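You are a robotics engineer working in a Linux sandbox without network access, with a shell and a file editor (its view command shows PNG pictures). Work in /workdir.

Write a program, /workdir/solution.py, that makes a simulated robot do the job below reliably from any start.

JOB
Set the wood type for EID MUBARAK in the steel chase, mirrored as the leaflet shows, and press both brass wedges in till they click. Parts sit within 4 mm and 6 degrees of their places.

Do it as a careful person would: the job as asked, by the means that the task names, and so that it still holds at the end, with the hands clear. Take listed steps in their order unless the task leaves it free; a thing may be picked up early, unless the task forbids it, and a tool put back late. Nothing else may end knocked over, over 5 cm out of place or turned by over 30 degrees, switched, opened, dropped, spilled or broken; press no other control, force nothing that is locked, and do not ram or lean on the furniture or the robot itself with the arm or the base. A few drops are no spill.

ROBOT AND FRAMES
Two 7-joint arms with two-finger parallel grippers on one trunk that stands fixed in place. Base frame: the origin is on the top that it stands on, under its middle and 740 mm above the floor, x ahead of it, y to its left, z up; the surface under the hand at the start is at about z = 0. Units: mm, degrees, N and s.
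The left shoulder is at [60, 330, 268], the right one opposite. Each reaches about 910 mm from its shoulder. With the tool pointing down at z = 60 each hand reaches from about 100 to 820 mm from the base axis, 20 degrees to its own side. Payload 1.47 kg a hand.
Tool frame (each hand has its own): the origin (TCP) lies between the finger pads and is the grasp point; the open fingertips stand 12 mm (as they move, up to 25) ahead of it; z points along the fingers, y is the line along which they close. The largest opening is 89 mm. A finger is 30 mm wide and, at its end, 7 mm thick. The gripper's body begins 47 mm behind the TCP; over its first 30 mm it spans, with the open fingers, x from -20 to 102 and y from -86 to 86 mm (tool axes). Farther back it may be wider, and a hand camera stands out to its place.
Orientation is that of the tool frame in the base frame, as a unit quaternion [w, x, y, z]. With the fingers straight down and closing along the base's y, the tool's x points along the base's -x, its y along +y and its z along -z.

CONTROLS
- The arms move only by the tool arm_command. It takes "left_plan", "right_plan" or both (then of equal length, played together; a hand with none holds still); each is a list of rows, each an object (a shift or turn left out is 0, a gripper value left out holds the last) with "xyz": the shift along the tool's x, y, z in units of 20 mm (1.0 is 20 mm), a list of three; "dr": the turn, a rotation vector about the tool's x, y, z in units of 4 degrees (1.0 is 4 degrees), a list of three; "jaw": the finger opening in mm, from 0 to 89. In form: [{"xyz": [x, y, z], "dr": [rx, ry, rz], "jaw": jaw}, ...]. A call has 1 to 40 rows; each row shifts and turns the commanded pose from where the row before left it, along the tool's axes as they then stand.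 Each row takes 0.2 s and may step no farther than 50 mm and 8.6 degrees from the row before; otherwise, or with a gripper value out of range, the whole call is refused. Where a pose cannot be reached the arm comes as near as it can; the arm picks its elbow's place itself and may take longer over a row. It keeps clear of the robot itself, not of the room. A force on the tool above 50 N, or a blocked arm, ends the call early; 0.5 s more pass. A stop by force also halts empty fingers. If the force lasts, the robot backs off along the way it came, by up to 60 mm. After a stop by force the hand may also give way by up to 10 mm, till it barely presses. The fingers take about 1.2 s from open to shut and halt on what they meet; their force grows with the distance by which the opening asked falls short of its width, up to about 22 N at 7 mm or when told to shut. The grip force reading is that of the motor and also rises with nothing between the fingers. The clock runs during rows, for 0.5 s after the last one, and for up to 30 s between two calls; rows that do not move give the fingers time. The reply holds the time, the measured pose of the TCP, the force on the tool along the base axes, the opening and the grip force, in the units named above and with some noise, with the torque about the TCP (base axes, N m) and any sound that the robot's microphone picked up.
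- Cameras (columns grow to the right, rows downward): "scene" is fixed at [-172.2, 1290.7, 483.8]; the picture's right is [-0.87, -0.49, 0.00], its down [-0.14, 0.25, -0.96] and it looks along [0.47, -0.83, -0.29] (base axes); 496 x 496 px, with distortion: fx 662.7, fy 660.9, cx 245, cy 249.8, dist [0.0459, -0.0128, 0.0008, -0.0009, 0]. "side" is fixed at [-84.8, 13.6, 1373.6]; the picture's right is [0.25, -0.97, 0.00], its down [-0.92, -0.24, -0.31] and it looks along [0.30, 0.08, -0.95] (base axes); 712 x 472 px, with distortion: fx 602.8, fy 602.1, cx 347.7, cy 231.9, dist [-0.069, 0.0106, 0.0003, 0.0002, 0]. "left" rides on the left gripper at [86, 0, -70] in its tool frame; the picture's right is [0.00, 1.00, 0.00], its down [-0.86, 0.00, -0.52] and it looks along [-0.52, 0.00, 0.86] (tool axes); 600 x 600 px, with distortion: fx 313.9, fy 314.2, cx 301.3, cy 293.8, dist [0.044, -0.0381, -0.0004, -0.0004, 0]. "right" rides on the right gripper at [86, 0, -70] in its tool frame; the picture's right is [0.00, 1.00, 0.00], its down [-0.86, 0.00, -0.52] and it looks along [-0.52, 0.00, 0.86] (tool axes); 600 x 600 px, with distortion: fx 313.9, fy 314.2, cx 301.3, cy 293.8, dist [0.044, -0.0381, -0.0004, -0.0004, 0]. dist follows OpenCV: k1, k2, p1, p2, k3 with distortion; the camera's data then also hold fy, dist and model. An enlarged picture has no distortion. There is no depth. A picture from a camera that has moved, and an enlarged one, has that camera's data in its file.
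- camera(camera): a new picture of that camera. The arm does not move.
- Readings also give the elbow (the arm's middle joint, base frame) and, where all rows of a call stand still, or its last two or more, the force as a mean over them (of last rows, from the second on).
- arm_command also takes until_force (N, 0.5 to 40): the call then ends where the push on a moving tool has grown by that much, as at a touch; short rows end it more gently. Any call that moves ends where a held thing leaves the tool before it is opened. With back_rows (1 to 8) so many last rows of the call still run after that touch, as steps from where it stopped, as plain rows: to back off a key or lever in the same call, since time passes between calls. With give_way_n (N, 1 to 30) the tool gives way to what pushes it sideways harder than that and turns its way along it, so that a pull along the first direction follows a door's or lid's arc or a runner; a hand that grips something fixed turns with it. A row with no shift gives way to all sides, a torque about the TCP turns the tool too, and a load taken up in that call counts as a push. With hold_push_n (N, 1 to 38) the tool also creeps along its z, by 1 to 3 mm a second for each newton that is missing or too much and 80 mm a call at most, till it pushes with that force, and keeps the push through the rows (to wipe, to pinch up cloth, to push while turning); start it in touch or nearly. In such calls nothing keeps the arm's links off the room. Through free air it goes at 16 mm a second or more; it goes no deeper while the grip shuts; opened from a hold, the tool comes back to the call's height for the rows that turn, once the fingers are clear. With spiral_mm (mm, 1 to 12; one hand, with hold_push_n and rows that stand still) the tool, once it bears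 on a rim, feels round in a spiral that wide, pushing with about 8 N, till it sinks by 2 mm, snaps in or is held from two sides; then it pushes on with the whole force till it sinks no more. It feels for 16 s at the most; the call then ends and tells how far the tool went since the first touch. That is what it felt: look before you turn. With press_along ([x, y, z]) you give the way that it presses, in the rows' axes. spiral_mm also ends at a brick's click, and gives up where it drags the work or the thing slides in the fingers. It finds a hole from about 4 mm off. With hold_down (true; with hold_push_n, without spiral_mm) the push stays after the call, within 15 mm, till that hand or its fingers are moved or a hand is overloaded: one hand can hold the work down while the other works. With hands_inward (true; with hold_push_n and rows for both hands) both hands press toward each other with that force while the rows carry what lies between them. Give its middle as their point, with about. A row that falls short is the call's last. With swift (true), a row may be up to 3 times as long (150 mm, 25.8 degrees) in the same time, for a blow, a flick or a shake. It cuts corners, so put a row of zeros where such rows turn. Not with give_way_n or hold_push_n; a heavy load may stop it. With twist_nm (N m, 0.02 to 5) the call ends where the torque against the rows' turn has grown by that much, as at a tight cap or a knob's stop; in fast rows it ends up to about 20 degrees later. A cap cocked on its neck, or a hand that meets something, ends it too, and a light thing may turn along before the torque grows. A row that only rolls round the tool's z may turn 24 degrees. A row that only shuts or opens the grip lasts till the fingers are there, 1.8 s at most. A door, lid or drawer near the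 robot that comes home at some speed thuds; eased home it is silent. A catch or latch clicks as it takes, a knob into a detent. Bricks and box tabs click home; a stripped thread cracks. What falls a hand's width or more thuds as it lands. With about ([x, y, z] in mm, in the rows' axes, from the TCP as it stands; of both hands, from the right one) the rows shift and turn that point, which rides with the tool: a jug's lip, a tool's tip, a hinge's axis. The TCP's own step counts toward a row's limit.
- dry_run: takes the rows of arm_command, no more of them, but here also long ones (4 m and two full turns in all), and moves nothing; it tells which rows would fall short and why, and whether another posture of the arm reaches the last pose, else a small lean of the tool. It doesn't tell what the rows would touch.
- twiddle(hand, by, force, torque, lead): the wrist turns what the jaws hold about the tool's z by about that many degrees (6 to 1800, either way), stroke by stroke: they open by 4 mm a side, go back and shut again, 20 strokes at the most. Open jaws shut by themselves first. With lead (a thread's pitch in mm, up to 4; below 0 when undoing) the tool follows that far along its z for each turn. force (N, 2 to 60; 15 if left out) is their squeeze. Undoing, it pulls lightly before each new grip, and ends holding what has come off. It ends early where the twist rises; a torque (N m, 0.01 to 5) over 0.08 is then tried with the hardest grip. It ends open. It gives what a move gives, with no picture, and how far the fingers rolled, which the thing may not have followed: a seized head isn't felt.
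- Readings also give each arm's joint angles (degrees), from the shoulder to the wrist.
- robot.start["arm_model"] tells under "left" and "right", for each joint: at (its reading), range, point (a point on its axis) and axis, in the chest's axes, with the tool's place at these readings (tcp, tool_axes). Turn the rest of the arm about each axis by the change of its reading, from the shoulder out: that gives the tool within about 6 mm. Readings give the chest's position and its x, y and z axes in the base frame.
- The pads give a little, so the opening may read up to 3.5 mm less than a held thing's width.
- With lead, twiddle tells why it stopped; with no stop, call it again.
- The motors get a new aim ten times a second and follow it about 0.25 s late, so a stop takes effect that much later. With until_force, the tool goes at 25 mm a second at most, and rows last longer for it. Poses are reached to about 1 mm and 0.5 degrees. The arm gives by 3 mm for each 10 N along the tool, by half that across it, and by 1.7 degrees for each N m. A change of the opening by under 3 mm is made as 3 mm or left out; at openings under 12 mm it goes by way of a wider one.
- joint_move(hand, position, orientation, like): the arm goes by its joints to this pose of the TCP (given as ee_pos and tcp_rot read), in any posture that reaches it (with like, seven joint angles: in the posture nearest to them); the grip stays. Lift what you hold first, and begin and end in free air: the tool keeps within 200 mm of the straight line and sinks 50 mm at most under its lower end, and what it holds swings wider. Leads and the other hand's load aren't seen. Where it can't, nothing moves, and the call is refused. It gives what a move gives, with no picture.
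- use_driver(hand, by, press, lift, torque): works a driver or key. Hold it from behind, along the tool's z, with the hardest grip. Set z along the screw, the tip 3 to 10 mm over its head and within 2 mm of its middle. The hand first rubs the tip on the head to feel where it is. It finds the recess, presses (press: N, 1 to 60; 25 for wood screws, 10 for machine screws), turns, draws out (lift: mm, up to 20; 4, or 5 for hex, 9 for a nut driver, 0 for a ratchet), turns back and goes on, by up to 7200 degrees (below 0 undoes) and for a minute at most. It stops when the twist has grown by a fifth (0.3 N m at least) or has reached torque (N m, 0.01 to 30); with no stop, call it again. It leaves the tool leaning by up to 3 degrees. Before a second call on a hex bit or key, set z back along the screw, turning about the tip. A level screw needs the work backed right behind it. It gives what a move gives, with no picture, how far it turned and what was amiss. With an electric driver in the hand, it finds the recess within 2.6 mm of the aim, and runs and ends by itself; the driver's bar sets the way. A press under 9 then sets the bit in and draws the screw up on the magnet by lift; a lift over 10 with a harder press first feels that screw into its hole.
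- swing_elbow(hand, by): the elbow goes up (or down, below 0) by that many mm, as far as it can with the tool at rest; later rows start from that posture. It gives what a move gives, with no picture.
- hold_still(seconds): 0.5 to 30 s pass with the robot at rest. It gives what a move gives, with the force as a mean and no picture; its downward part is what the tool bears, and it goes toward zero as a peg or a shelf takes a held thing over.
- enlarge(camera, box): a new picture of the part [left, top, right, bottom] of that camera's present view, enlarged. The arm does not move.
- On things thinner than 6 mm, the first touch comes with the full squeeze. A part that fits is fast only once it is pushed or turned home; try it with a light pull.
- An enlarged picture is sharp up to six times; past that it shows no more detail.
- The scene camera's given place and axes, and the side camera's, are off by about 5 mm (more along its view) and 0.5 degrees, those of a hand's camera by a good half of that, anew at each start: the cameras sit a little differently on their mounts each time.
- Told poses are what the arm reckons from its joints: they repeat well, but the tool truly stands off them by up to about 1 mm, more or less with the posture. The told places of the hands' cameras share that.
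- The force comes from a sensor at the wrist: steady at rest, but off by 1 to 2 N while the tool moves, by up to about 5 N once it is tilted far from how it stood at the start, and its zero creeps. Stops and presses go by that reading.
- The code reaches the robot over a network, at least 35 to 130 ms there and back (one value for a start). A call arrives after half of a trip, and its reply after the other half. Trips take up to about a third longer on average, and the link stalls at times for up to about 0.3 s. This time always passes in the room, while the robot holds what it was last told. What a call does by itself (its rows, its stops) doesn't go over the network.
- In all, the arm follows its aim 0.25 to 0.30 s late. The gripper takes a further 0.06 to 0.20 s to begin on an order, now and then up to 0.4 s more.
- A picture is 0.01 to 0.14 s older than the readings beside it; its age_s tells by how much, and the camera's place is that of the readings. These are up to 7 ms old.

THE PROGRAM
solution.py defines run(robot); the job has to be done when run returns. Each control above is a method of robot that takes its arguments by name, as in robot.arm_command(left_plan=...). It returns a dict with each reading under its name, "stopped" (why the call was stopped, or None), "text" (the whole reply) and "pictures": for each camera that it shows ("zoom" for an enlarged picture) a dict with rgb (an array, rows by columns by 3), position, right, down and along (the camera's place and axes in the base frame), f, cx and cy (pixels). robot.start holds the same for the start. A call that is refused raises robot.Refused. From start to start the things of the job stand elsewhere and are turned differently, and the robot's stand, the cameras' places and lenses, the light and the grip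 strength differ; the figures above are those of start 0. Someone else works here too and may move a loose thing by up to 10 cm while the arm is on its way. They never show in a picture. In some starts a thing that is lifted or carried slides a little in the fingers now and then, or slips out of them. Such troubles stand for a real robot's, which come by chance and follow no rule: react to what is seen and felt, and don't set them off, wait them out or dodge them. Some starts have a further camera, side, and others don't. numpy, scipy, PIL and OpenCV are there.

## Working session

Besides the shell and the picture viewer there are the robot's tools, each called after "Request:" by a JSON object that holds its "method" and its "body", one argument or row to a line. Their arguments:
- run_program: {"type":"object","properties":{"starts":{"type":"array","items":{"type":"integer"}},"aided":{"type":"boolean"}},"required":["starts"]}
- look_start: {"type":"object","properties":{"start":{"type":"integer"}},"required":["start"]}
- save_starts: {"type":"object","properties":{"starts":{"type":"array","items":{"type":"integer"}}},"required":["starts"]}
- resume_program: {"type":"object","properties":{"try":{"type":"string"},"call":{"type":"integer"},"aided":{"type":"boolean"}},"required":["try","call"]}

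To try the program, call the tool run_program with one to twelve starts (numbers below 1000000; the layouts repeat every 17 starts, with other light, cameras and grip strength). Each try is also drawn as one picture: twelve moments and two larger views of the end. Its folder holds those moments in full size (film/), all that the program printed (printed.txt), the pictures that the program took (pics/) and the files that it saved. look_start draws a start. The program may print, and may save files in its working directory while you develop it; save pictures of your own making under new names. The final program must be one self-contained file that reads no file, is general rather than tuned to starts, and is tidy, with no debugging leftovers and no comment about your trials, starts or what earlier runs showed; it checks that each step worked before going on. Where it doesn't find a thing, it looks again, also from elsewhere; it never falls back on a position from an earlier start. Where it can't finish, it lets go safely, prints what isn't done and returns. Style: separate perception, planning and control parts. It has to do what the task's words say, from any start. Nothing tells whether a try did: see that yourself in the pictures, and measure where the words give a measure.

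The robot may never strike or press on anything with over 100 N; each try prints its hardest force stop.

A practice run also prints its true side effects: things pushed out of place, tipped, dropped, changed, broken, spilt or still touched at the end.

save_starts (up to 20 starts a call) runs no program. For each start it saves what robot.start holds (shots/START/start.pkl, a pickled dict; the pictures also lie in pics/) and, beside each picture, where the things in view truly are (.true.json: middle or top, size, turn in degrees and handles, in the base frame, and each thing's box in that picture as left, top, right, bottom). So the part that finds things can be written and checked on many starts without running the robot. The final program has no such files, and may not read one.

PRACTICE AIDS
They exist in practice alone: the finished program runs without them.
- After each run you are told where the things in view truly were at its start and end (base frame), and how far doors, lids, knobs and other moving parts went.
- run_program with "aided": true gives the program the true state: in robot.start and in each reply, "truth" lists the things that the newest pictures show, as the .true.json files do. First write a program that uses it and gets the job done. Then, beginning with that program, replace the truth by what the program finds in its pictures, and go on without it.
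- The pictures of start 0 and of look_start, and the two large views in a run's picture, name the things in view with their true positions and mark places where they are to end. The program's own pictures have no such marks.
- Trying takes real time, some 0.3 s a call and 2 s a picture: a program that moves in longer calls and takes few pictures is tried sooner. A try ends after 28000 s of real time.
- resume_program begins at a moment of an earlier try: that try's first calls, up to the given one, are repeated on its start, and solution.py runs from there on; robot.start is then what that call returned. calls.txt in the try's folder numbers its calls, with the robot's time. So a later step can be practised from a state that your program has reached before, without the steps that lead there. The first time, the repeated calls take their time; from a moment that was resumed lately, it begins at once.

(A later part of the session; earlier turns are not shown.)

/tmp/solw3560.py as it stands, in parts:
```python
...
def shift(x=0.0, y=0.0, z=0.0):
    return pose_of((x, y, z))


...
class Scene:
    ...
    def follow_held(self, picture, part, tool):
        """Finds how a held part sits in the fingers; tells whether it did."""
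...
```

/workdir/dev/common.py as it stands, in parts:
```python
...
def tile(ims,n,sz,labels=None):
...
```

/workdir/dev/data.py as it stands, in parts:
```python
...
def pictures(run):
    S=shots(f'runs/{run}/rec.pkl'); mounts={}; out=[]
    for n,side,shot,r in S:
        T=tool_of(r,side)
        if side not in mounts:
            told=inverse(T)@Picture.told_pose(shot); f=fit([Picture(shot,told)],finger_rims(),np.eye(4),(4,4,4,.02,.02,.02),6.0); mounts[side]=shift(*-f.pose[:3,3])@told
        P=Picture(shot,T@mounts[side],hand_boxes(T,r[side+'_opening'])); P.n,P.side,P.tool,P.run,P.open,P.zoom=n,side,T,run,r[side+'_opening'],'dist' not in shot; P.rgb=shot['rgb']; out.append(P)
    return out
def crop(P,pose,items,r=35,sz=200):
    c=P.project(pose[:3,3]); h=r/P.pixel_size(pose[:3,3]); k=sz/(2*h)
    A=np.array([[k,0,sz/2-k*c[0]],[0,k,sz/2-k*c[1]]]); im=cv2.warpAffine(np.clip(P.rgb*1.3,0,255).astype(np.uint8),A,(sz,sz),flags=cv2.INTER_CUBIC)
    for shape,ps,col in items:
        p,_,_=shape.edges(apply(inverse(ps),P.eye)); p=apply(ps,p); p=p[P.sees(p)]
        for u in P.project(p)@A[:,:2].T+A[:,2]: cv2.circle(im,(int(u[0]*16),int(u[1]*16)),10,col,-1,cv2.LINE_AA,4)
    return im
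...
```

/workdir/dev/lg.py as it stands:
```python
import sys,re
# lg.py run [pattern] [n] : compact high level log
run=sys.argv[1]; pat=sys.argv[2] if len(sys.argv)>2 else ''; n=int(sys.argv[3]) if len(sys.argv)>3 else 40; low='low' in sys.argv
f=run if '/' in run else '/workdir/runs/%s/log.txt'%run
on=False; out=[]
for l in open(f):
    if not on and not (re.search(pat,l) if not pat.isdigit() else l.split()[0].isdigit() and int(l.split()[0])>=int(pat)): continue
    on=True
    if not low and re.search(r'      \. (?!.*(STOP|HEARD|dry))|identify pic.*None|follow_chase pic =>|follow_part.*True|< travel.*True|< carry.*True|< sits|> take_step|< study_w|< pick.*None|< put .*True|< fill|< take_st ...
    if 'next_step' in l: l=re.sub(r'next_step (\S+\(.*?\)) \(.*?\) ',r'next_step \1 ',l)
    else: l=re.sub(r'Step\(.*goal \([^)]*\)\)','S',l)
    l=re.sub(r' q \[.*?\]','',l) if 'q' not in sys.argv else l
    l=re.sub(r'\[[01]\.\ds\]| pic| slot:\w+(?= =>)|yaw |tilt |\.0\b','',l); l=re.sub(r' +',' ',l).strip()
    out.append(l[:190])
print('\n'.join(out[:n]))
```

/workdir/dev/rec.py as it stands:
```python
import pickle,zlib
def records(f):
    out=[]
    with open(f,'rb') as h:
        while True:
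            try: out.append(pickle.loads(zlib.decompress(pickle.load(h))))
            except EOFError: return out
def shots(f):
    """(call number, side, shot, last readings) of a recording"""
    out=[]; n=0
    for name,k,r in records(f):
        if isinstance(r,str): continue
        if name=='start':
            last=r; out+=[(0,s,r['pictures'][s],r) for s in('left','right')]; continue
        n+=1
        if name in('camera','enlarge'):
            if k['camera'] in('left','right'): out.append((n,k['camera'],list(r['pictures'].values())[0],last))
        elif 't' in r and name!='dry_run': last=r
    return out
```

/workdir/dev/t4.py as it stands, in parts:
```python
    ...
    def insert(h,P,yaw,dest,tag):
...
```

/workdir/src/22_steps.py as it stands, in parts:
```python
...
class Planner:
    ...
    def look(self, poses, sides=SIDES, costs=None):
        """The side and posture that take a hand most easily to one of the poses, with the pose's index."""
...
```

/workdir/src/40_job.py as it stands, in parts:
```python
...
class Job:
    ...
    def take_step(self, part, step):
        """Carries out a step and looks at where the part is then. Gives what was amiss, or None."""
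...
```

Request:
{"method": "run_program", "body": {
  "starts": [1,4,6,7,8,9,10,12]
}}

```text
start 1: the program ran to its end; ended at 151 s after 139 calls; force stops 0; side effects: none; picture: runs/013_start1/film.png
truly, at the start (base frame, mm): steel type chase middle [329.0, 98.0, 8.0], turned -92.0 degrees; crescent type block middle [458.0, -8.0, 12.0], turned 17.0 degrees; letter e type block middle [473.0, 420.0, 16.0], turned 123.0 degrees; letter i type block middle [435.0, 181.0, 12.0], turned 121.0 degrees; letter d type block middle [193.0, 173.0, 12.0], turned -97.0 degrees; star type block middle [116.0, 138.0, 12.0], turned 154.0 degrees; letter m type block middle [338.0, -266.0, 12.0], turned -129.0 degrees; letter u type block middle [396.0, 333.0, 20.0], turned 173.0 degrees; letter b type block middle [527.0, -170.0, 12.0], turned 78.0 degrees; letter a type block middle [244.0, -181.0, 20.0], turned 93.0 degrees; letter r type block middle [262.0, 421.0, 20.0], turned 118.0 degrees; letter a type block middle [455.0, 81.0, 12.0], turned -115.0 degrees; letter k type block middle [201.0, -8.0, 12.0], turned 123.0 degrees; brass wedge middle [434.0, 278.0, 16.0], turned 65.0 degrees; brass wedge middle [492.0, 196.0, 8.0], turned 19.0 degrees; type leaflet middle [619.0, 90.0, 133.0], turned -90.0 degrees
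truly, at the end (base frame, mm): steel type chase middle [329.0, 98.0, 8.0], turned -92.0 degrees; crescent type block middle [355.0, 42.0, 17.0], turned -92.0 degrees; letter e type block middle [371.0, 135.0, 25.0], turned -63.0 degrees; letter i type block middle [435.0, 181.0, 12.0], turned 121.0 degrees; letter d type block middle [193.0, 173.0, 12.0], turned -97.0 degrees; star type block middle [116.0, 138.0, 12.0], turned 154.0 degrees; letter m type block middle [338.0, -266.0, 12.0], turned -129.0 degrees; letter u type block middle [396.0, 333.0, 20.0], turned 173.0 degrees; letter b type block middle [527.0, -170.0, 12.0], turned 78.0 degrees; letter a type block middle [244.0, -181.0, 20.0], turned 93.0 degrees; letter r type block middle [262.0, 421.0, 20.0], turned 118.0 degrees; letter a type block middle [455.0, 81.0, 12.0], turned -115.0 degrees; letter k type block middle [201.0, -8.0, 12.0], turned 123.0 degrees; brass wedge middle [434.0, 278.0, 16.0], turned 64.0 degrees; brass wedge middle [492.0, 196.0, 8.0], turned 19.0 degrees; type board middle [329.0, -152.0, 4.0], turned -89.0 degrees
truly, parts that move: light switch rocker turns from -7 (shut) to 7 (open) degrees: 7 at the start, 7 to 7 on the way, 7 at the end
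Not finished, as the E was not found (not set: E, I, D, star, wedge, M, U, B, A, R, A, K, wedge; wedges that clicked: 0 of 2).
sim 150 s, real 322 s, 139 calls

start 4: the program ran to its end; ended at 382 s after 259 calls; force stops 0; side effects: none; picture: runs/013_start4/film.png
truly, at the start (base frame, mm): steel type chase middle [345.0, -10.0, 8.0], turned -90.0 degrees; crescent type block middle [519.0, -300.0, 12.0], turned -26.0 degrees; letter e type block middle [193.0, -7.0, 12.0], turned 90.0 degrees; letter i type block middle [165.0, -98.0, 12.0], turned -52.0 degrees; letter d type block middle [416.0, 315.0, 12.0], turned -48.0 degrees; star type block middle [465.0, 104.0, 12.0], turned 144.0 degrees; letter m type block middle [150.0, -244.0, 12.0], turned 80.0 degrees; letter u type block middle [485.0, 177.0, 17.0], turned 127.0 degrees; letter b type block middle [232.0, -115.0, 12.0], turned -146.0 degrees; letter a type block middle [325.0, -211.0, 20.0], turned 116.0 degrees; letter r type block middle [237.0, 329.0, 12.0], turned 166.0 degrees; letter a type block middle [262.0, -326.0, 16.0], turned -123.0 degrees; letter k type block middle [95.0, 143.0, 12.0], turned 123.0 degrees; brass wedge middle [184.0, 116.0, 8.0], turned 114.0 degrees; brass wedge middle [392.0, -297.0, 16.0], turned -99.0 degrees; type leaflet middle [615.0, -13.0, 133.0], turned -90.0 degrees
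truly, at the end (base frame, mm): steel type chase middle [345.0, -10.0, 8.0], turned -90.0 degrees; crescent type block middle [373.0, -65.0, 17.0], turned -90.0 degrees; letter e type block middle [373.0, -39.0, 17.0], turned -90.0 degrees; letter i type block middle [373.0, -21.0, 17.0], turned 90.0 degrees; letter d type block middle [373.0, -2.0, 17.0], turned -90.0 degrees; star type block middle [373.0, 28.0, 17.0], turned -90.0 degrees; letter m type block middle [150.0, -244.0, 12.0], turned 80.0 degrees; letter u type block middle [485.0, 177.0, 17.0], turned 127.0 degrees; letter b type block middle [232.0, -115.0, 12.0], turned -146.0 degrees; letter a type block middle [325.0, -211.0, 20.0], turned 116.0 degrees; letter r type block middle [237.0, 329.0, 12.0], turned 166.0 degrees; letter a type block middle [262.0, -326.0, 16.0], turned -123.0 degrees; letter k type block middle [95.0, 143.0, 12.0], turned 123.0 degrees; brass wedge middle [373.0, 53.0, 15.0], turned -90.0 degrees; brass wedge middle [392.0, -297.0, 16.0], turned -99.0 degrees; type board middle [345.0, -238.0, 4.0], turned -90.0 degrees
truly, parts that move: door turns from 0 (shut) to 100 (open) degrees: 0 at the start, 0 to 0 on the way, 0 at the end
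Not finished, as the M could not be set (not set: M, U, B, A, R, A, K, wedge; wedges that clicked: 1 of 2).
sim 382 s, real 762 s, 259 calls

start 6: the program ran to its end; ended at 641 s after 452 calls; force stops 0; side effects: none; picture: runs/013_start6/film.png
truly, at the start (base frame, mm): steel type chase middle [224.0, 65.0, 8.0], turned 0.0 degrees; crescent type block middle [466.0, 15.0, 12.0], turned 19.0 degrees; letter e type block middle [375.0, 173.0, 12.0], turned 23.0 degrees; letter i type block middle [144.0, -136.0, 12.0], turned -102.0 degrees; letter d type block middle [395.0, 41.0, 12.0], turned 91.0 degrees; star type block middle [421.0, 380.0, 20.0], turned -24.0 degrees; letter m type block middle [298.0, -256.0, 12.0], turned -151.0 degrees; letter u type block middle [318.0, 374.0, 20.0], turned -131.0 degrees; letter b type block middle [323.0, -150.0, 20.0], turned 4.0 degrees; letter a type block middle [393.0, -98.0, 20.0], turned 168.0 degrees; letter r type block middle [219.0, 185.0, 12.0], turned -104.0 degrees; letter a type block middle [180.0, -64.0, 12.0], turned -98.0 degrees; letter k type block middle [190.0, 295.0, 20.0], turned 108.0 degrees; brass wedge middle [271.0, 187.0, 8.0], turned 167.0 degrees; brass wedge middle [408.0, -9.0, 8.0], turned 38.0 degrees; type leaflet middle [616.0, 112.0, 133.0], turned -89.0 degrees
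truly, at the end (base frame, mm): steel type chase middle [224.0, 65.0, 8.0], turned 0.0 degrees; crescent type block middle [279.0, 93.0, 17.0], turned 0.0 degrees; letter e type block middle [253.0, 92.0, 17.0], turned 0.0 degrees; letter i type block middle [235.0, 93.0, 17.0], turned -180.0 degrees; letter d type block middle [216.0, 93.0, 17.0], turned 0.0 degrees; star type block middle [186.0, 92.0, 17.0], turned 0.0 degrees; letter m type block middle [316.0, 37.0, 17.0], turned 0.0 degrees; letter u type block middle [284.0, 37.0, 17.0], turned 0.0 degrees; letter b type block middle [258.0, 37.0, 17.0], turned 0.0 degrees; letter a type block middle [176.0, 36.0, 17.0], turned 0.0 degrees; letter r type block middle [203.0, 37.0, 17.0], turned 0.0 degrees; letter a type block middle [231.0, 37.0, 17.0], turned 0.0 degrees; letter k type block middle [147.0, 36.0, 17.0], turned 0.0 degrees; brass wedge middle [161.0, 92.0, 15.0], turned -180.0 degrees; brass wedge middle [124.0, 36.0, 15.0], turned -180.0 degrees; type board middle [345.0, -138.0, 4.0], turned -90.0 degrees
Not finished, as a wedge did not click (not set: nothing; wedges that clicked: 1 of 2).
sim 641 s, real 1220 s, 450 calls

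start 7: the program ran to its end; ended at 492 s after 322 calls; force stops 0; side effects: none; picture: runs/013_start7/film.png
truly, at the start (base frame, mm): steel type chase middle [345.0, -10.0, 8.0], turned -90.0 degrees; crescent type block middle [156.0, -81.0, 12.0], turned -58.0 degrees; letter e type block middle [452.0, 207.0, 20.0], turned 1.0 degrees; letter i type block middle [434.0, -180.0, 20.0], turned 92.0 degrees; letter d type block middle [214.0, 339.0, 12.0], turned -162.0 degrees; star type block middle [234.0, 23.0, 12.0], turned -3.0 degrees; letter m type block middle [228.0, 109.0, 12.0], turned -124.0 degrees; letter u type block middle [239.0, 216.0, 18.0], turned 28.0 degrees; letter b type block middle [148.0, -239.0, 12.0], turned 83.0 degrees; letter a type block middle [473.0, 49.0, 12.0], turned 83.0 degrees; letter r type block middle [467.0, 106.0, 12.0], turned -114.0 degrees; letter a type block middle [419.0, -345.0, 12.0], turned 80.0 degrees; letter k type block middle [483.0, 280.0, 20.0], turned 68.0 degrees; brass wedge middle [164.0, 242.0, 8.0], turned 150.0 degrees; brass wedge middle [230.0, -75.0, 8.0], turned 93.0 degrees; type board middle [377.0, 239.0, 4.0], turned -90.0 degrees
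truly, at the end (base frame, mm): steel type chase middle [345.0, -10.0, 8.0], turned -90.0 degrees; crescent type block middle [373.0, -65.0, 17.0], turned -90.0 degrees; letter e type block middle [373.0, -39.0, 17.0], turned -90.0 degrees; letter i type block middle [373.0, -21.0, 17.0], turned -90.0 degrees; letter d type block middle [373.0, -1.0, 17.0], turned -90.0 degrees; star type block middle [373.0, 28.0, 17.0], turned -90.0 degrees; letter m type block middle [317.0, -101.0, 17.0], turned -90.0 degrees; letter u type block middle [317.0, -70.0, 17.0], turned -90.0 degrees; letter b type block middle [317.0, -44.0, 17.0], turned -90.0 degrees; letter a type block middle [317.0, -17.0, 17.0], turned -90.0 degrees; letter r type block middle [317.0, 11.0, 17.0], turned -90.0 degrees; letter a type block middle [317.0, 40.0, 17.0], turned -90.0 degrees; letter k type block middle [317.0, 69.0, 17.0], turned -90.0 degrees; brass wedge middle [317.0, 91.0, 15.0], turned -90.0 degrees; brass wedge middle [373.0, 53.0, 15.0], turned -90.0 degrees; type board middle [377.0, 239.0, 4.0], turned -90.0 degrees
Done: the type is set and both wedges have clicked.
sim 492 s, real 921 s, 322 calls

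start 8: the program ran to its end; ended at 642 s after 461 calls; force stops 0; side effects: none; picture: runs/013_start8/film.png
truly, at the start (base frame, mm): steel type chase middle [417.0, 394.0, 8.0], turned 140.0 degrees; crescent type block middle [249.0, 390.0, 12.0], turned -53.0 degrees; letter e type block middle [664.0, 517.0, 20.0], turned -135.0 degrees; letter i type block middle [487.0, 99.0, 12.0], turned 24.0 degrees; letter d type block middle [528.0, 203.0, 12.0], turned 96.0 degrees; star type block middle [731.0, 442.0, 20.0], turned 128.0 degrees; letter m type block middle [399.0, 234.0, 12.0], turned -136.0 degrees; letter u type block middle [583.0, 698.0, 12.0], turned 176.0 degrees; letter b type block middle [301.0, 59.0, 20.0], turned -179.0 degrees; letter a type block middle [634.0, 302.0, 12.0], turned 149.0 degrees; letter r type block middle [472.0, 560.0, 12.0], turned -70.0 degrees; letter a type block middle [312.0, 107.0, 20.0], turned -42.0 degrees; letter k type block middle [815.0, 452.0, 20.0], turned 88.0 degrees; brass wedge middle [755.0, 582.0, 10.0], turned 38.0 degrees; brass wedge middle [554.0, 262.0, 8.0], turned 74.0 degrees; type leaflet middle [713.0, 121.0, 133.0], turned -135.0 degrees
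truly, at the end (base frame, mm): steel type chase middle [417.0, 394.0, 8.0], turned 140.0 degrees; crescent type block middle [357.0, 408.0, 17.0], turned 140.0 degrees; letter e type block middle [377.0, 391.0, 17.0], turned 140.0 degrees; letter i type block middle [391.0, 380.0, 17.0], turned 140.0 degrees; letter d type block middle [406.0, 367.0, 17.0], turned 140.0 degrees; star type block middle [429.0, 348.0, 17.0], turned 140.0 degrees; letter m type block middle [364.0, 474.0, 17.0], turned 141.0 degrees; letter u type block middle [388.0, 454.0, 17.0], turned 140.0 degrees; letter b type block middle [408.0, 437.0, 17.0], turned 140.0 degrees; letter a type block middle [430.0, 420.0, 17.0], turned 140.0 degrees; letter r type block middle [451.0, 402.0, 17.0], turned 141.0 degrees; letter a type block middle [473.0, 384.0, 17.0], turned 140.0 degrees; letter k type block middle [496.0, 365.0, 17.0], turned 140.0 degrees; brass wedge middle [755.0, 582.0, 10.0], turned 38.0 degrees; brass wedge middle [448.0, 333.0, 15.0], turned 140.0 degrees; type board middle [722.0, 487.0, 4.0], turned -136.0 degrees
Not finished, as the wedge could not be set (not set: wedge; wedges that clicked: 1 of 2).
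sim 642 s, real 1304 s, 461 calls

start 9: the program ran to its end; ended at 536 s after 353 calls; force stops 0; side effects: none; picture: runs/013_start9/film.png
truly, at the start (base frame, mm): steel type chase middle [324.0, 94.0, 8.0], turned -88.0 degrees; crescent type block middle [155.0, 41.0, 12.0], turned -95.0 degrees; letter e type block middle [443.0, 130.0, 12.0], turned 133.0 degrees; letter i type block middle [205.0, 22.0, 12.0], turned 44.0 degrees; letter d type block middle [305.0, 302.0, 20.0], turned -170.0 degrees; star type block middle [382.0, 436.0, 12.0], turned 66.0 degrees; letter m type block middle [458.0, -263.0, 12.0], turned 63.0 degrees; letter u type block middle [164.0, 280.0, 12.0], turned 156.0 degrees; letter b type block middle [113.0, -172.0, 12.0], turned -91.0 degrees; letter a type block middle [272.0, -148.0, 20.0], turned -104.0 degrees; letter r type block middle [203.0, 148.0, 12.0], turned -155.0 degrees; letter a type block middle [136.0, 115.0, 12.0], turned 47.0 degrees; letter k type block middle [187.0, 444.0, 12.0], turned -167.0 degrees; brass wedge middle [489.0, 315.0, 12.0], turned 0.0 degrees; brass wedge middle [275.0, -71.0, 16.0], turned -89.0 degrees; type board middle [309.0, -122.0, 4.0], turned -90.0 degrees
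truly, at the end (base frame, mm): steel type chase middle [324.0, 94.0, 8.0], turned -88.0 degrees; crescent type block middle [354.0, 40.0, 17.0], turned -88.0 degrees; letter e type block middle [353.0, 67.0, 17.0], turned -88.0 degrees; letter i type block middle [352.0, 84.0, 17.0], turned -88.0 degrees; letter d type block middle [352.0, 104.0, 17.0], turned -88.0 degrees; star type block middle [350.0, 133.0, 17.0], turned -87.0 degrees; letter m type block middle [299.0, 1.0, 17.0], turned -88.0 degrees; letter u type block middle [299.0, 33.0, 17.0], turned -88.0 degrees; letter b type block middle [297.0, 59.0, 17.0], turned -88.0 degrees; letter a type block middle [294.0, 142.0, 17.0], turned -87.0 degrees; letter r type block middle [295.0, 113.0, 17.0], turned -88.0 degrees; letter a type block middle [296.0, 86.0, 17.0], turned -88.0 degrees; letter k type block middle [293.0, 171.0, 17.0], turned -87.0 degrees; brass wedge middle [349.0, 158.0, 15.0], turned -87.0 degrees; brass wedge middle [292.0, 194.0, 15.0], turned 92.0 degrees; type board middle [345.0, 318.0, 4.0], turned -90.0 degrees
Done: the type is set and both wedges have clicked.
sim 536 s, real 1019 s, 348 calls

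start 10: the program ran to its end; ended at 783 s after 539 calls; force stops 0; side effects: none; picture: runs/013_start10/film.png
truly, at the start (base frame, mm): steel type chase middle [355.0, 2.0, 8.0], turned -88.0 degrees; crescent type block middle [472.0, -388.0, 12.0], turned -41.0 degrees; letter e type block middle [462.0, 243.0, 20.0], turned 152.0 degrees; letter i type block middle [395.0, -334.0, 12.0], turned 103.0 degrees; letter d type block middle [161.0, 80.0, 12.0], turned 100.0 degrees; star type block middle [130.0, 141.0, 12.0], turned -138.0 degrees; letter m type block middle [144.0, 8.0, 12.0], turned 109.0 degrees; letter u type block middle [236.0, 49.0, 12.0], turned -98.0 degrees; letter b type block middle [112.0, -71.0, 12.0], turned -169.0 degrees; letter a type block middle [209.0, -38.0, 12.0], turned -111.0 degrees; letter r type block middle [305.0, 320.0, 12.0], turned 155.0 degrees; letter a type block middle [232.0, -100.0, 12.0], turned 4.0 degrees; letter k type block middle [158.0, 249.0, 12.0], turned 57.0 degrees; brass wedge middle [414.0, 298.0, 10.0], turned 92.0 degrees; brass wedge middle [401.0, -192.0, 16.0], turned 43.0 degrees; type board middle [345.0, -238.0, 4.0], turned -90.0 degrees
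truly, at the end (base frame, mm): steel type chase middle [355.0, 2.0, 8.0], turned -88.0 degrees; crescent type block middle [384.0, -52.0, 17.0], turned -88.0 degrees; letter e type block middle [384.0, -26.0, 17.0], turned -88.0 degrees; letter i type block middle [383.0, -8.0, 17.0], turned -88.0 degrees; letter d type block middle [382.0, 11.0, 17.0], turned -88.0 degrees; star type block middle [381.0, 41.0, 17.0], turned -88.0 degrees; letter m type block middle [330.0, -91.0, 17.0], turned -88.0 degrees; letter u type block middle [329.0, -59.0, 17.0], turned -88.0 degrees; letter b type block middle [328.0, -33.0, 17.0], turned -88.0 degrees; letter a type block middle [327.0, -6.0, 17.0], turned -88.0 degrees; letter r type block middle [326.0, 22.0, 17.0], turned -88.0 degrees; letter a type block middle [325.0, 49.0, 17.0], turned -88.0 degrees; letter k type block middle [324.0, 78.0, 17.0], turned -88.0 degrees; brass wedge middle [380.0, 66.0, 15.0], turned -88.0 degrees; brass wedge middle [323.0, 102.0, 15.0], turned -88.0 degrees; type board middle [345.0, 218.0, 4.0], turned -90.0 degrees
Done: the type is set and both wedges have clicked.
sim 783 s, real 1462 s, 535 calls

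start 12: the program ran to its end; ended at 459 s after 325 calls; force stops 0; side effects: none; picture: runs/013_start12/film.png
truly, at the start (base frame, mm): steel type chase middle [504.0, 412.0, 8.0], turned -44.0 degrees; crescent type block middle [266.0, 54.0, 12.0], turned -76.0 degrees; letter e type block middle [693.0, 633.0, 12.0], turned 89.0 degrees; letter i type block middle [625.0, 247.0, 12.0], turned -155.0 degrees; letter d type block middle [668.0, 295.0, 12.0], turned -119.0 degrees; star type block middle [608.0, 461.0, 20.0], turned 11.0 degrees; letter m type block middle [526.0, 225.0, 12.0], turned -119.0 degrees; letter u type block middle [324.0, 382.0, 12.0], turned -12.0 degrees; letter b type block middle [436.0, 95.0, 20.0], turned -15.0 degrees; letter a type block middle [234.0, 431.0, 12.0], turned -9.0 degrees; letter r type block middle [569.0, 172.0, 12.0], turned 89.0 degrees; letter a type block middle [434.0, 265.0, 12.0], turned -134.0 degrees; letter k type block middle [453.0, 628.0, 12.0], turned -141.0 degrees; brass wedge middle [640.0, 662.0, 8.0], turned 88.0 degrees; brass wedge middle [323.0, 220.0, 16.0], turned 111.0 degrees; type board middle [377.0, 138.0, 4.0], turned -139.0 degrees
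truly, at the end (base frame, mm): steel type chase middle [504.0, 412.0, 8.0], turned -44.0 degrees; crescent type block middle [563.0, 394.0, 17.0], turned -44.0 degrees; letter e type block middle [544.0, 412.0, 17.0], turned -44.0 degrees; letter i type block middle [532.0, 425.0, 17.0], turned 136.0 degrees; letter d type block middle [518.0, 438.0, 17.0], turned -44.0 degrees; star type block middle [496.0, 459.0, 17.0], turned -44.0 degrees; letter m type block middle [550.0, 328.0, 17.0], turned -44.0 degrees; letter u type block middle [528.0, 350.0, 17.0], turned -44.0 degrees; letter b type block middle [509.0, 369.0, 17.0], turned -44.0 degrees; letter a type block middle [450.0, 426.0, 17.0], turned -44.0 degrees; letter r type block middle [470.0, 407.0, 17.0], turned -44.0 degrees; letter a type block middle [489.0, 387.0, 17.0], turned -44.0 degrees; letter k type block middle [428.0, 448.0, 17.0], turned -45.0 degrees; brass wedge middle [479.0, 476.0, 15.0], turned -44.0 degrees; brass wedge middle [412.0, 463.0, 15.0], turned -45.0 degrees; type board middle [681.0, 476.0, 4.0], turned -135.0 degrees
Done: the type is set and both wedges have clicked.
sim 459 s, real 896 s, 325 calls
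```

```bash
cd /workdir && python3 dev/lg.py 013_start1 "> fill slot:E" 14; echo; python3 dev/lg.py 013_start4 "> fill slot:M" 14; echo; python3 dev/lg.py 013_start6 "435" 22 low| grep -v "follow_\|enlarge\|camera"; echo; grep -h "HEARD" runs/013*/log.txt | sed 's/.*HEARD//' | sort | uniq -c
```

```text
41 51.7 > fill slot:E
41 51.7 < misfit E(473.5 419.1 15.9 123.2 14.2) => [[-354.1, 102.8, -0.8] 145.56]
41 51.7 < next_step E(473.5 419.1 15.9 123.2 14.2) [] => Step(9.4 left (1, 0, 1) final=True g=[-6. 0. 26.4] open 47 goal (356.5 69.4 15.8 -92.3 0.4))
50 68.9 . arm left n=27 [367, 107.3, 86.8] o=24 F [0.2, 0, 0.2] STOP stopped in row 25 (left hand): the held thing left the tool; the commanded pose is now the measured one
50 68.9 < carry left E(369.1 102.1 60.3 -74.5 1.6) (356.7 78.9 86.3 -92.3 179.6) (356.7 78.9 42.3 -92.3 179.6) => False
50 68.9 > put_aside E(369.1 102.1 60.3 -74.5 1.6) S
50 68.9 < put_aside E(369.1 102.1 60.3 -74.5 1.6) S => None
53 71.3 < take_step E(369.1 102.1 60.3 -74.5 1.6) S => lost
53 71.3 > find fn the E [369.1, 102.1, 60.3]
53 71.3 > search arr(160, 230) fn 260
61 77 < search arr(160, 230) fn 260 => False [2.4s]
61 77 > search arr(160, 230) fn 330
89 103.8 < search arr(160, 230) fn 330 => False [9.5s]
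89 103.8 > search arr(160, 230) fn 250

156 240.1 > fill slot:M
156 240.1 < misfit M(149.2 -245.4 11.5 80.7 0) => [[144.4, -167, -4.7] 170.55]
156 240.1 < next_step M(149.2 -245.4 11.5 80.7 0) [] => Step(18.2 left (1, 30, 1) final=True g=[ 2.8 0. 28.9] open 47 goal (315.8 -100.5 16.2 -89.8 0.2))
162 252.9 < follow_part M(149.2 -245.4 11.5 80.7 0) => False
162 252.9 <k M(149.2 -245.4 11.5 80.7 0) S => elsewhere
162 252.9 < take_step M(149.2 -245.4 11.5 80.7 0) S => elsewhere
162 252.9 > find fn the M [149.2, -245.4, 11.5]
162 252.9 > search arr(160, 230) fn 260
166 257.5 < identify False [148, -242, 26] => M(148.7 -242.4 11.4 81 0)
166 257.5 < search arr(160, 230) fn 260 => True
166 257.5 < find fn the M [149.2, -245.4, 11.5] => None
166 257.5 < misfit M(148.7 -242.4 11.4 81 0) => [[143.3, -166.7, -5] 170.76]
166 257.5 < next_step M(148.7 -242.4 11.4 81 0) [] => Step(14.4 left (1, 30, 1) final=True g=[ 2.8 0. 28.9] open 47 goal (314.9 -98.4 14.9 -89.8 0.4))
169 264.4 < follow_part M(148.7 -242.4 11.4 81 0) => False

435 610.5 . arm left n=1 [117, 36.1, 88.1] o=33.7 F [-0.4, -0.9, -1.3]
435 610.5 < carry left wedge(122.4 36.4 58.7 0.8 0.4) (117 36.3 88.5 0.9 177.8) (117 36.3 44.5 0.9 177.8) => True
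437 614.1 . arm left n=13 [118.3, 36.6, 48] o=33.7 F [0.4, -0.6, -1.8] STOP stopped in row 13 (left hand): the force on the tool changed by as much as was asked; the commanded pose now l
437 614.1 < put wedge(122.7 36.9 17.9 0.9 0.4) S => True
438 615.2 . arm left n=1 jaw=42 [117.7, 37.2, 48.4] o=42.2 F [-1.2, -0.8, -0.3]
439 616.4 . arm left n=3 [118.1, 37, 112.9] o=42.2 F [-1.1, -0.3, -0.5]
440 616.4 < identify False [60, -4, 26] => None
440 616.4 < take_step wedge(122.4 36.6 17.7 0.8 0.3) S => None
440 616.4 < misfit wedge(122.4 36.6 17.7 0.8 0.3) => [[0.4, 0.2, 3.5] 0.31]
440 616.4 < sits wedge(122.4 36.6 17.7 0.8 0.3) => True
440 616.4 < fill => None [15.0s]
440 616.4 > press slot:wedge
440 616.4 < pressing wedge(122.4 36.6 17.7 0.8 0.3) => [left [[4.7, -73.8, 69.9, 153.8, 65.1, 84.1, 30.1] (112.3 36.5 52.9 0.8 180)]]
441 618.3 . arm left n=1 jaw=0 [118.2, 36.9, 112.7] o=0 F [-1.1, -0.8, -0.7]
442 620.2 . joi left n=0 [112.6, 36.7, 116.4] o=0 F [-1.1, -0.6, -0.3]
442 620.2 < travel left [4.7, -73.8, 69.9, 153.8, 65.1, 84.1, 30.1] (112.3 36.5 116.9 0.8 180) => True
443 623.2 . arm left n=3 [112.1, 36.7, 57.9] o=0 F [-1, -0.8, -0.3]

     11  snap
```

```bash
cd /workdir && python3 dev/lg.py 013_start8 "> fill slot:K" 300 | awk '/> fill slot:wedge/{f=1} f' | head -24; for r in runs/013*; do echo $r lost $(grep -c "< take_step.*=> lost" $r/log.txt) elsewhere $(grep -c "< take_step.*=> elsewhere" $r/log.txt) missed $(grep -c "< take_step.*=> missed" $r/log.txt) unreach $(grep -c "< take_step.*=> unreach" $r/log.txt) ok $(grep -c "< take_step.*=> None" $r/log.txt) refused $(grep -c REFUSED $r/log.txt) heldfail $(grep -c "follow_held.*False" $r/log.txt) search $(grep -c "> find " $r/log.txt); done
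```

```text
280 380.4 > fill slot:wedge
280 380.4 < misfit wedge(756.1 581.9 10.1 -141.9 180) => [[-40.9, -332.3, -4.4] 179.89]
280 380.4 < next_step wedge(756.1 581.9 10.1 -141.9 180) [] => Step(15.7 left (0, 225, 0) final=False g=[ 0. 20.5 -21.9] open 28 goal (496 528 17 -141.9 90)) [2.6s]
282 385.6 < follow_part wedge(756.1 581.9 10.1 -141.9 180) => False
282 385.6 < identify True [756.6, 581, 11] => wedge?(755.3 583.1 10.2 -141.8 180)
282 385.6 <k wedge(756.1 581.9 10.1 -141.9 180) S => elsewhere
282 385.6 < take_step wedge(756.1 581.9 10.1 -141.9 180) S => elsewhere
282 385.6 < misfit wedge?(755.3 583.1 10.2 -141.8 180) => [[-39.6, -332.7, -4.2] 179.89]
282 385.6 > study_wedge wedge?(755.3 583.1 10.2 -141.8 180)
285 390 < find_taper wedge?(755.3 583.1 10.2 -141.8 180) => None
287 392.9 < find_taper wedge?(754.9 582.1 10.3 -141.4 180) => None
289 396.2 < find_taper wedge(756 582.1 10.3 -142.3 180) => None
289 396.2 < next_step wedge(756 582.1 10.3 -142.3 180) [] => Step(14.6 left (0, 210, 1) final=False g=[ 0. 15.7 -23.2] open 28 goal (496 528 17 -142.3 90)) [2.6s]
291 401.6 < follow_part wedge(756 582.1 10.3 -142.3 180) => False
291 401.6 <k wedge(756 582.1 10.3 -142.3 180) S => elsewhere
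291 401.6 < take_step wedge(756 582.1 10.3 -142.3 180) S => elsewhere
291 401.6 > find fn the wedge [756, 582.1, 10.3]
291 401.6 > search arr(160, 230) fn 260
294 404.2 < identify True [756.1, 580.7, 11] => wedge?(755.3 582.3 10.2 -142.2 180)
294 404.2 < search arr(160, 230) fn 260 => True
294 404.2 < find fn the wedge [756, 582.1, 10.3] => None
294 404.2 < misfit wedge?(755.3 582.3 10.2 -142.2 180) => [[-40, -332.1, -4.3] 179.88]
294 404.2 > study_wedge wedge?(755.3 582.3 10.2 -142.2 180)
296 406.8 < find_taper wedge?(755.3 582.3 10.2 -142.2 180) => None
runs/013_start1 lost 1 elsewhere 0 missed 0 unreach 0 ok 1 refused 0 heldfail 0 search 2
runs/013_start10 lost 3 elsewhere 4 missed 3 unreach 2 ok 21 refused 4 heldfail 1 search 2
runs/013_start12 lost 0 elsewhere 0 missed 0 unreach 0 ok 17 refused 0 heldfail 0 search 1
runs/013_start4 lost 0 elsewhere 20 missed 0 unreach 0 ok 7 refused 0 heldfail 1 search 20
runs/013_start6 lost 1 elsewhere 2 missed 0 unreach 2 ok 19 refused 2 heldfail 1 search 1
runs/013_start7 lost 1 elsewhere 1 missed 1 unreach 2 ok 16 refused 0 heldfail 3 search 2
runs/013_start8 lost 0 elsewhere 17 missed 0 unreach 0 ok 17 refused 0 heldfail 0 search 19
runs/013_start9 lost 0 elsewhere 1 missed 1 unreach 0 ok 18 refused 5 heldfail 3 search 2
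```

```bash
cd /workdir && python3 dev/lg.py 013_start6 "443" 14 low| grep "arm left" | cut -c1-150; cat > dev/look.py <<'EOF'
# look.py run:call:x,y,z[:r] ... crops of the last picture up to that call
import sys; sys.path.insert(0,'/workdir/dev')
from data import *
ims=[];labs=[];C={}
for a in sys.argv[1:]:
    run,n,*rest=a.split(':'); C[run]=C.get(run) or pictures(run); P=[p for p in C[run] if p.n<=int(n)][-1]
    ims.append(crop(P,shift(*map(float,rest[0].split(','))),[],float(rest[1]) if len(rest)>1 else 45,300) if rest else P.rgb); labs.append('%s %d'%(run[-7:],P.n))
wr('/tmp/a.png',tile(ims,min(len(ims),5),300,labs))
EOF
python3 dev/look.py 013_start1:53:371,135,25:60 013_start1:56:371,135,25:60 013_start1:60:371,135,25:60 013_start4:162 013_start4:169 013_start8:282 013_start8:291 013_start8:282:756,582,10:30 013_start8:291:756,582,10:30 013_start8:285:756,582,10:30
```

```text
443 623.2 . arm left n=3 [112.1, 36.7, 57.9] o=0 F [-1, -0.8, -0.3]
444 627.5 . arm left n=18 [112.4, 36.1, 49.1] o=0 F [-5.4, 7.1, 25.7]
445 629 . arm left n=2 jaw=47 [112.4, 37, 107.5] o=47.3 F [-1, -0.7, -0.5]
446 630.7 . arm left n=1 jaw=0 [112.4, 37, 107.5] o=0 F [-1, -0.6, -0.7]
447 631.6 . arm left n=1 [112.5, 36.4, 117.5] o=0 F [-0.8, -0.9, -0.4]
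448 634.6 . arm left n=3 [112.2, 36.9, 58.1] o=0 F [-1, -0.5, 0]
449 639.4 . arm left n=21 [111.6, 36.3, 49] o=0 F [-7.5, 9.8, 33.8]
450 641 . arm left n=2 jaw=47 [113.3, 36.7, 104.5] o=47.3 F [-0.7, -0.7, -0.6]
```

View /tmp/a.png

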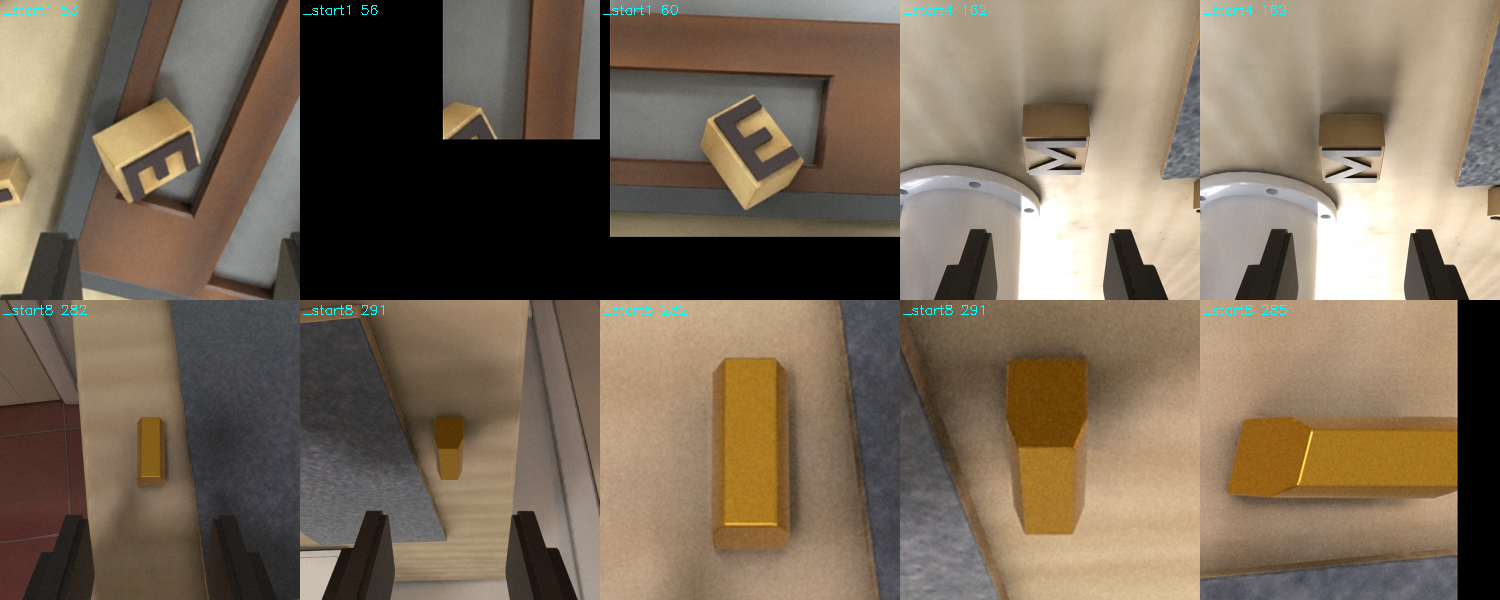

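```bash
cd /workdir && cat > /tmp/r.py <<'EOF'
import sys,glob; sys.path.insert(0,'/workdir/dev')
from rec import *
import numpy as np
for run in sorted(glob.glob('runs/01[23]*')):
    n=0; prev=None
    for name,k,r in records(run+'/rec.pkl')[1:]:
        if isinstance(r,str): continue
        n+=1
        if name=='arm_command' and k.get('until_force',0)>20:
            h='left' if 'left_plan' in k else 'right'; print(run[5:],n,k['until_force'],'dt %.1f'%(r['t']-prev['t']),prev[h+'_ee_pos'],r[h+'_ee_pos'],r[h+'_contact_force'],r.get('heard'),(r['stopped'] or '')[:18], np.round(r[h+'_joint angles']).astype(int))
            if run.endswith('013_start6') and n==444: T=r['text']
        if name in('arm_command','joint_move'): prev=r
print(T[:900])
EOF
python3 /tmp/r.py; ls runs/013_start6 runs/013_start6/film | head -30; tail -3 runs/013_start6/calls.txt | cut -c1-200
```

```text
012_start3 146 30.0 dt 3.9 [355.2, 72.6, 55.5] [356.1, 72.1, 50.2] [0.1, 0.5, 1.2] snap stopped in row 17  [ 72   6 -30 145   6  30 128]
012_start5 226 30.0 dt 3.5 [224.4, 214.0, 55.3] [225.1, 214.2, 49.9] [-0.1, 0.7, 2.1] snap stopped in row 15  [ -59  -28   77  158 -133  -38 -112]
012_start5 437 30.0 dt 3.7 [166.6, 251.8, 55.2] [167.1, 251.3, 50.0] [-0.5, -0.5, 1.1] snap stopped in row 16  [100 -25 -46 169 147 -33  -3]
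013_start10 279 30.0 dt 4.2 [381.1, 73.5, 56.3] [381.4, 73.6, 50.1] [-8.0, -9.0, 23.9] snap  [ 72  25 -21 117  14  40 -50]
013_start10 534 30.0 dt 4.2 [323.9, 110.6, 55.2] [324.2, 111.8, 50.0] [-6.1, -9.2, 24.0] snap  [ 55  24   4 118  -3  39 -31]
013_start12 168 30.0 dt 4.4 [470.0, 484.4, 56.2] [470.7, 484.4, 49.6] [-1.1, -0.8, 1.7] snap stopped in row 18  [-33  12  12 135  -4  33 -62]
013_start12 324 30.0 dt 4.4 [404.9, 469.3, 56.8] [405.7, 470.0, 49.7] [-0.5, -0.7, 1.2] snap stopped in row 18  [-58   3  36 149  -3  29 116]
013_start4 155 30.0 dt 4.2 [371.0, 64.0, 55.9] [371.4, 64.7, 50.0] [-7.4, -8.5, 25.6] snap  [ 29  24  23 120 -15  39 152]
013_start6 155 30.0 dt 4.2 [150.7, 91.0, 56.1] [149.8, 91.7, 50.0] [0.1, -0.9, 1.8] snap stopped in row 18  [ 31  16  46 136 -22  35 -87]
013_start6 444 30.0 dt 4.3 [112.1, 36.7, 57.9] [112.4, 36.1, 49.1] [-5.4, 7.1, 25.7] None  [  3 -69  84 156  76  73  29]
013_start6 449 39.0 dt 4.8 [112.2, 36.9, 58.1] [111.6, 36.3, 49.0] [-7.5, 9.8, 33.8] None  [  4 -69  84 157  76  73  29]
013_start7 145 30.0 dt 4.3 [372.6, 64.0, 54.9] [372.7, 63.6, 49.8] [-0.6, 0.7, 1.6] snap stopped in row 18  [ 53   8 -13 141   4  31 -53]
013_start7 321 30.0 dt 4.3 [316.8, 100.8, 56.5] [317.2, 101.2, 49.4] [-5.2, -10.3, 22.6] snap  [ 69  22 -10 121   6  38 -34]
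013_start8 147 30.0 dt 4.1 [455.1, 326.4, 56.9] [455.6, 326.5, 50.3] [-10.2, -0.4, 26.4] snap  [  6   6  -6 144   1  30 -40]
013_start9 190 30.0 dt 3.9 [347.5, 169.2, 55.7] [348.1, 168.7, 49.7] [-1.2, 0.3, 2.7] snap stopped in row 17  [  9  -5  21 157   4  28 -61]
013_start9 347 30.0 dt 4.3 [290.7, 203.4, 56.1] [291.8, 205.1, 49.8] [-5.4, -8.3, 20.2] snap  [ 82  36 -18  99  14  47 145]
t: 627.5
left_ee_pos: [112.4, 36.1, 49.1]
left_tcp_rot: [-0.001, 1.0, 0.008, 0.0]
left_contact_force: [-5.4, 7.1, 25.7]
left_torque: [0.33, -0.24, 0.03]
left_opening: 0.0
left_gripper_force: 21.9
left_joint angles: [3.2, -69.1, 84.3, 156.4, 76.1, 73.2, 28.8]
left_elbow: [-214.0, 293.2, 377.0]
right_ee_pos: [121.0, -674.7, 325.6]
right_tcp_rot: [0.002, -0.519, 0.855, 0.001]
right_contact_force: [0.3, 0.1, 0.0]
right_torque: [-0.03, 0.04, 0.05]
right_opening: 42.2
right_gripper_force: 0.0
right_joint angles: [-77.8, -25.0, -1.8, 125.0, -0.6, 80.1, 38.1]
right_elbow: [41.9, -256.0, 556.0]
left joints allow a turn about the tool's z of: [150.0, -140.0]
chest position: [0.0, 0.1, 267.8]
chest axes: [[1.0, 0.0, 0.0001], [0.0, 1.0, 0.0], [-0.0001, 0.0, 1.0]]
runs/013_start6:
calls.txt
film
film.png
log.txt
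pics
printed.txt
rec.pkl
solution.py

runs/013_start6/film:
00_0s.png
01_25s.png
02_50s.png
03_92s.png
04_116s.png
05_151s.png
06_193s.png
07_243s.png
08_303s.png
09_418s.png
10_520s.png
11_641s.png
448 634.6 s arm_command
449 639.4 s arm_command
450 641.0 s arm_command
```

```bash
cd /workdir && cat > /tmp/r.py <<'EOF'
import sys,glob; sys.path.insert(0,'/workdir/dev')
from rec import *
import numpy as np,collections
C=collections.Counter()
for run in sorted(glob.glob('runs/01[23]*')):
    n=0
    for name,k,r in records(run+'/rec.pkl')[1:]:
        if isinstance(r,str): continue
        n+=1
        for l in r['text'].split('\n'):
            if 'heard' in l or 'snap' in l or 'thud' in l: C[name,l]+=1; print(run[5:],n,name,l) if run.endswith('6') else 0
print(C)
EOF
python3 /tmp/r.py; python3 dev/lg.py 013_start6 "> fill slot:K" 300 | awk '/> fill slot:wedge/{f=1} f' | head -30;  python3 dev/look.py 013_start6:436:124,36,15:50 013_start6:440:124,36,15:35 013_start7:317:317,91,15:35 013_start10:530:323,102,15:35
```

```text
013_start6 155 arm_command heard: snap
Counter({('arm_command', 'heard: snap'): 15})
288 421.2 > fill slot:wedge
288 421.2 < misfit wedge(431.7 15.3 12.4 -101.9 169.7) => [[308.9, -23.1, -3.4] 170.86]
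288 421.2 < next_step wedge(431.7 15.3 12.4 -101.9 169.7) [] => Step(14.5 right (1, 150, 0) final=False g=[ 21.5 0. -19.2] open 47 goal (432 16 7.5 121.5 90)) [2.4s]
290 425.7 <k wedge(431.2 18.4 10.3 -102 180) S => elsewhere
290 425.7 < take_step wedge(431.2 18.4 10.3 -102 180) S => elsewhere
290 425.7 < misfit wedge(431.2 18.4 10.3 -102 180) => [[308.5, -20, -5.6] 179.77]
290 425.7 < next_step wedge(431.2 18.4 10.3 -102 180) [] => Step(17.6 right (1, 150, 0) final=False g=[ 21.6 0. -21.5] open 47 goal (432 32 7.5 136.1 90)) [2.2s]
292 429.8 <k wedge(430.8 17.1 11.4 -101.8 169) S => elsewhere
292 429.8 < take_step wedge(430.8 17.1 11.4 -101.8 169) S => elsewhere
292 429.8 < misfit wedge(430.8 17.1 11.4 -101.8 169) => [[308, -21.3, -4.4] 171.54]
292 429.8 < next_step wedge(430.8 17.1 11.4 -101.8 169) [] => Step(15.5 right (1, 225, 1) final=False g=[-24.3 0. -17.3] open 47 goal (432 16 7.5 -70.7 90)) [2.7s]
303 450.2 . arm right n=14 [440.3, 0.7, 33.5] o=33.7 F [0, 1.1, 0.1] STOP stopped in row 14 (right hand): the force on the tool changed by as much as was asked; the commanded pose now
306 453.2 < misfit wedge(432.3 15.4 7.1 124.9 90) => [[309.5, -23, -8.8] 105.04]
306 453.2 < next_step wedge(432.3 15.4 7.1 124.9 90) [] => Step(18.5 right (1, 300, 1) final=False g=[-23.5 0. 18.2] open 47 goal (432 16 10.5 118.6 0))
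321 475.2 < misfit wedge(432.1 15.3 11.7 119.5 8.7) => [[309.3, -23.2, -4.1] 61.10]
321 475.2 < next_step wedge(432.1 15.3 11.7 119.5 8.7) [] => Step(8.2 right (1, 15, 1) final=True g=[-3.5 0. 29.3] open 47 goal (122.6 36.5 14.7 0.4 0.2))
333 493.5 . arm right n=13 [120.8, 36.3, 54.7] o=33.7 F [0.7, 0.2, -0.7] STOP stopped in row 13 (right hand): the force on the tool changed by as much as was asked; the commanded pose now
338 498.6 . arm right n=13 [121.6, 36.3, 53.9] o=33.7 F [1.3, 0, -0.6] STOP stopped in row 12 (right hand): the force on the tool changed by as much as was asked; the commanded pose now
343 503.9 . arm right n=13 [121.5, 37.6, 54] o=33.7 F [0.5, -0.4, 0.6] STOP stopped in row 13 (right hand): the force on the tool changed by as much as was asked; the commanded pose now
348 508.9 . arm right n=13 [123, 36.1, 53.6] o=33.7 F [0.6, 0.2, -0.6] STOP stopped in row 12 (right hand): the force on the tool changed by as much as was asked; the commanded pose now
353 514 . arm right n=13 [121.7, 36.2, 54] o=33.7 F [1.1, -0.3, 0.7] STOP stopped in row 13 (right hand): the force on the tool changed by as much as was asked; the commanded pose now
358 519.2 . arm right n=13 [122.9, 36.7, 53.7] o=33.7 F [0.7, -0.3, -0.5] STOP stopped in row 13 (right hand): the force on the tool changed by as much as was asked; the commanded pose now
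359 520 > put_aside wedge(122.6 36.3 58.9 0.2 0.5) S
362 524.6 . arm right n=10 [146, -110.6, 39.9] o=33.7 F [1.1, 0.3, 0.3] STOP stopped in row 10 (right hand): the force on the tool changed by as much as was asked; the commanded pose now
362 524.6 < put_aside wedge(145.5 -110.8 9.7 0.3 0.1) S => None
365 527.1 < take_step wedge(145.8 -111 9.8 0.4 1) S => unreachable
365 527.1 < misfit wedge(145.8 -111 9.8 0.4 1) => [[22.2, -147.7, -5.4] 0.77]
365 527.1 < next_step wedge(145.8 -111 9.8 0.4 1) [[right [1 15 1] True]] => Step(13 left (1, 15, 1) final=True g=[-3.5 0. 29.3] open 47 goal (122.7 36.6 14.9 0.3 0.2))
379 550.2 . arm left n=13 [119.2, 36.2, 54.3] o=33.7 F [-0.9, -0.4, 0.3] STOP stopped in row 12 (left hand): the force on the tool changed by as much as was asked; the commanded pose now l
384 555.2 . arm left n=13 [119.5, 36.3, 54.1] o=33.7 F [-0.5, -0.5, 0.4] STOP stopped in row 12 (left hand): the force on the tool changed by as much as was asked; the commanded pose now l
```

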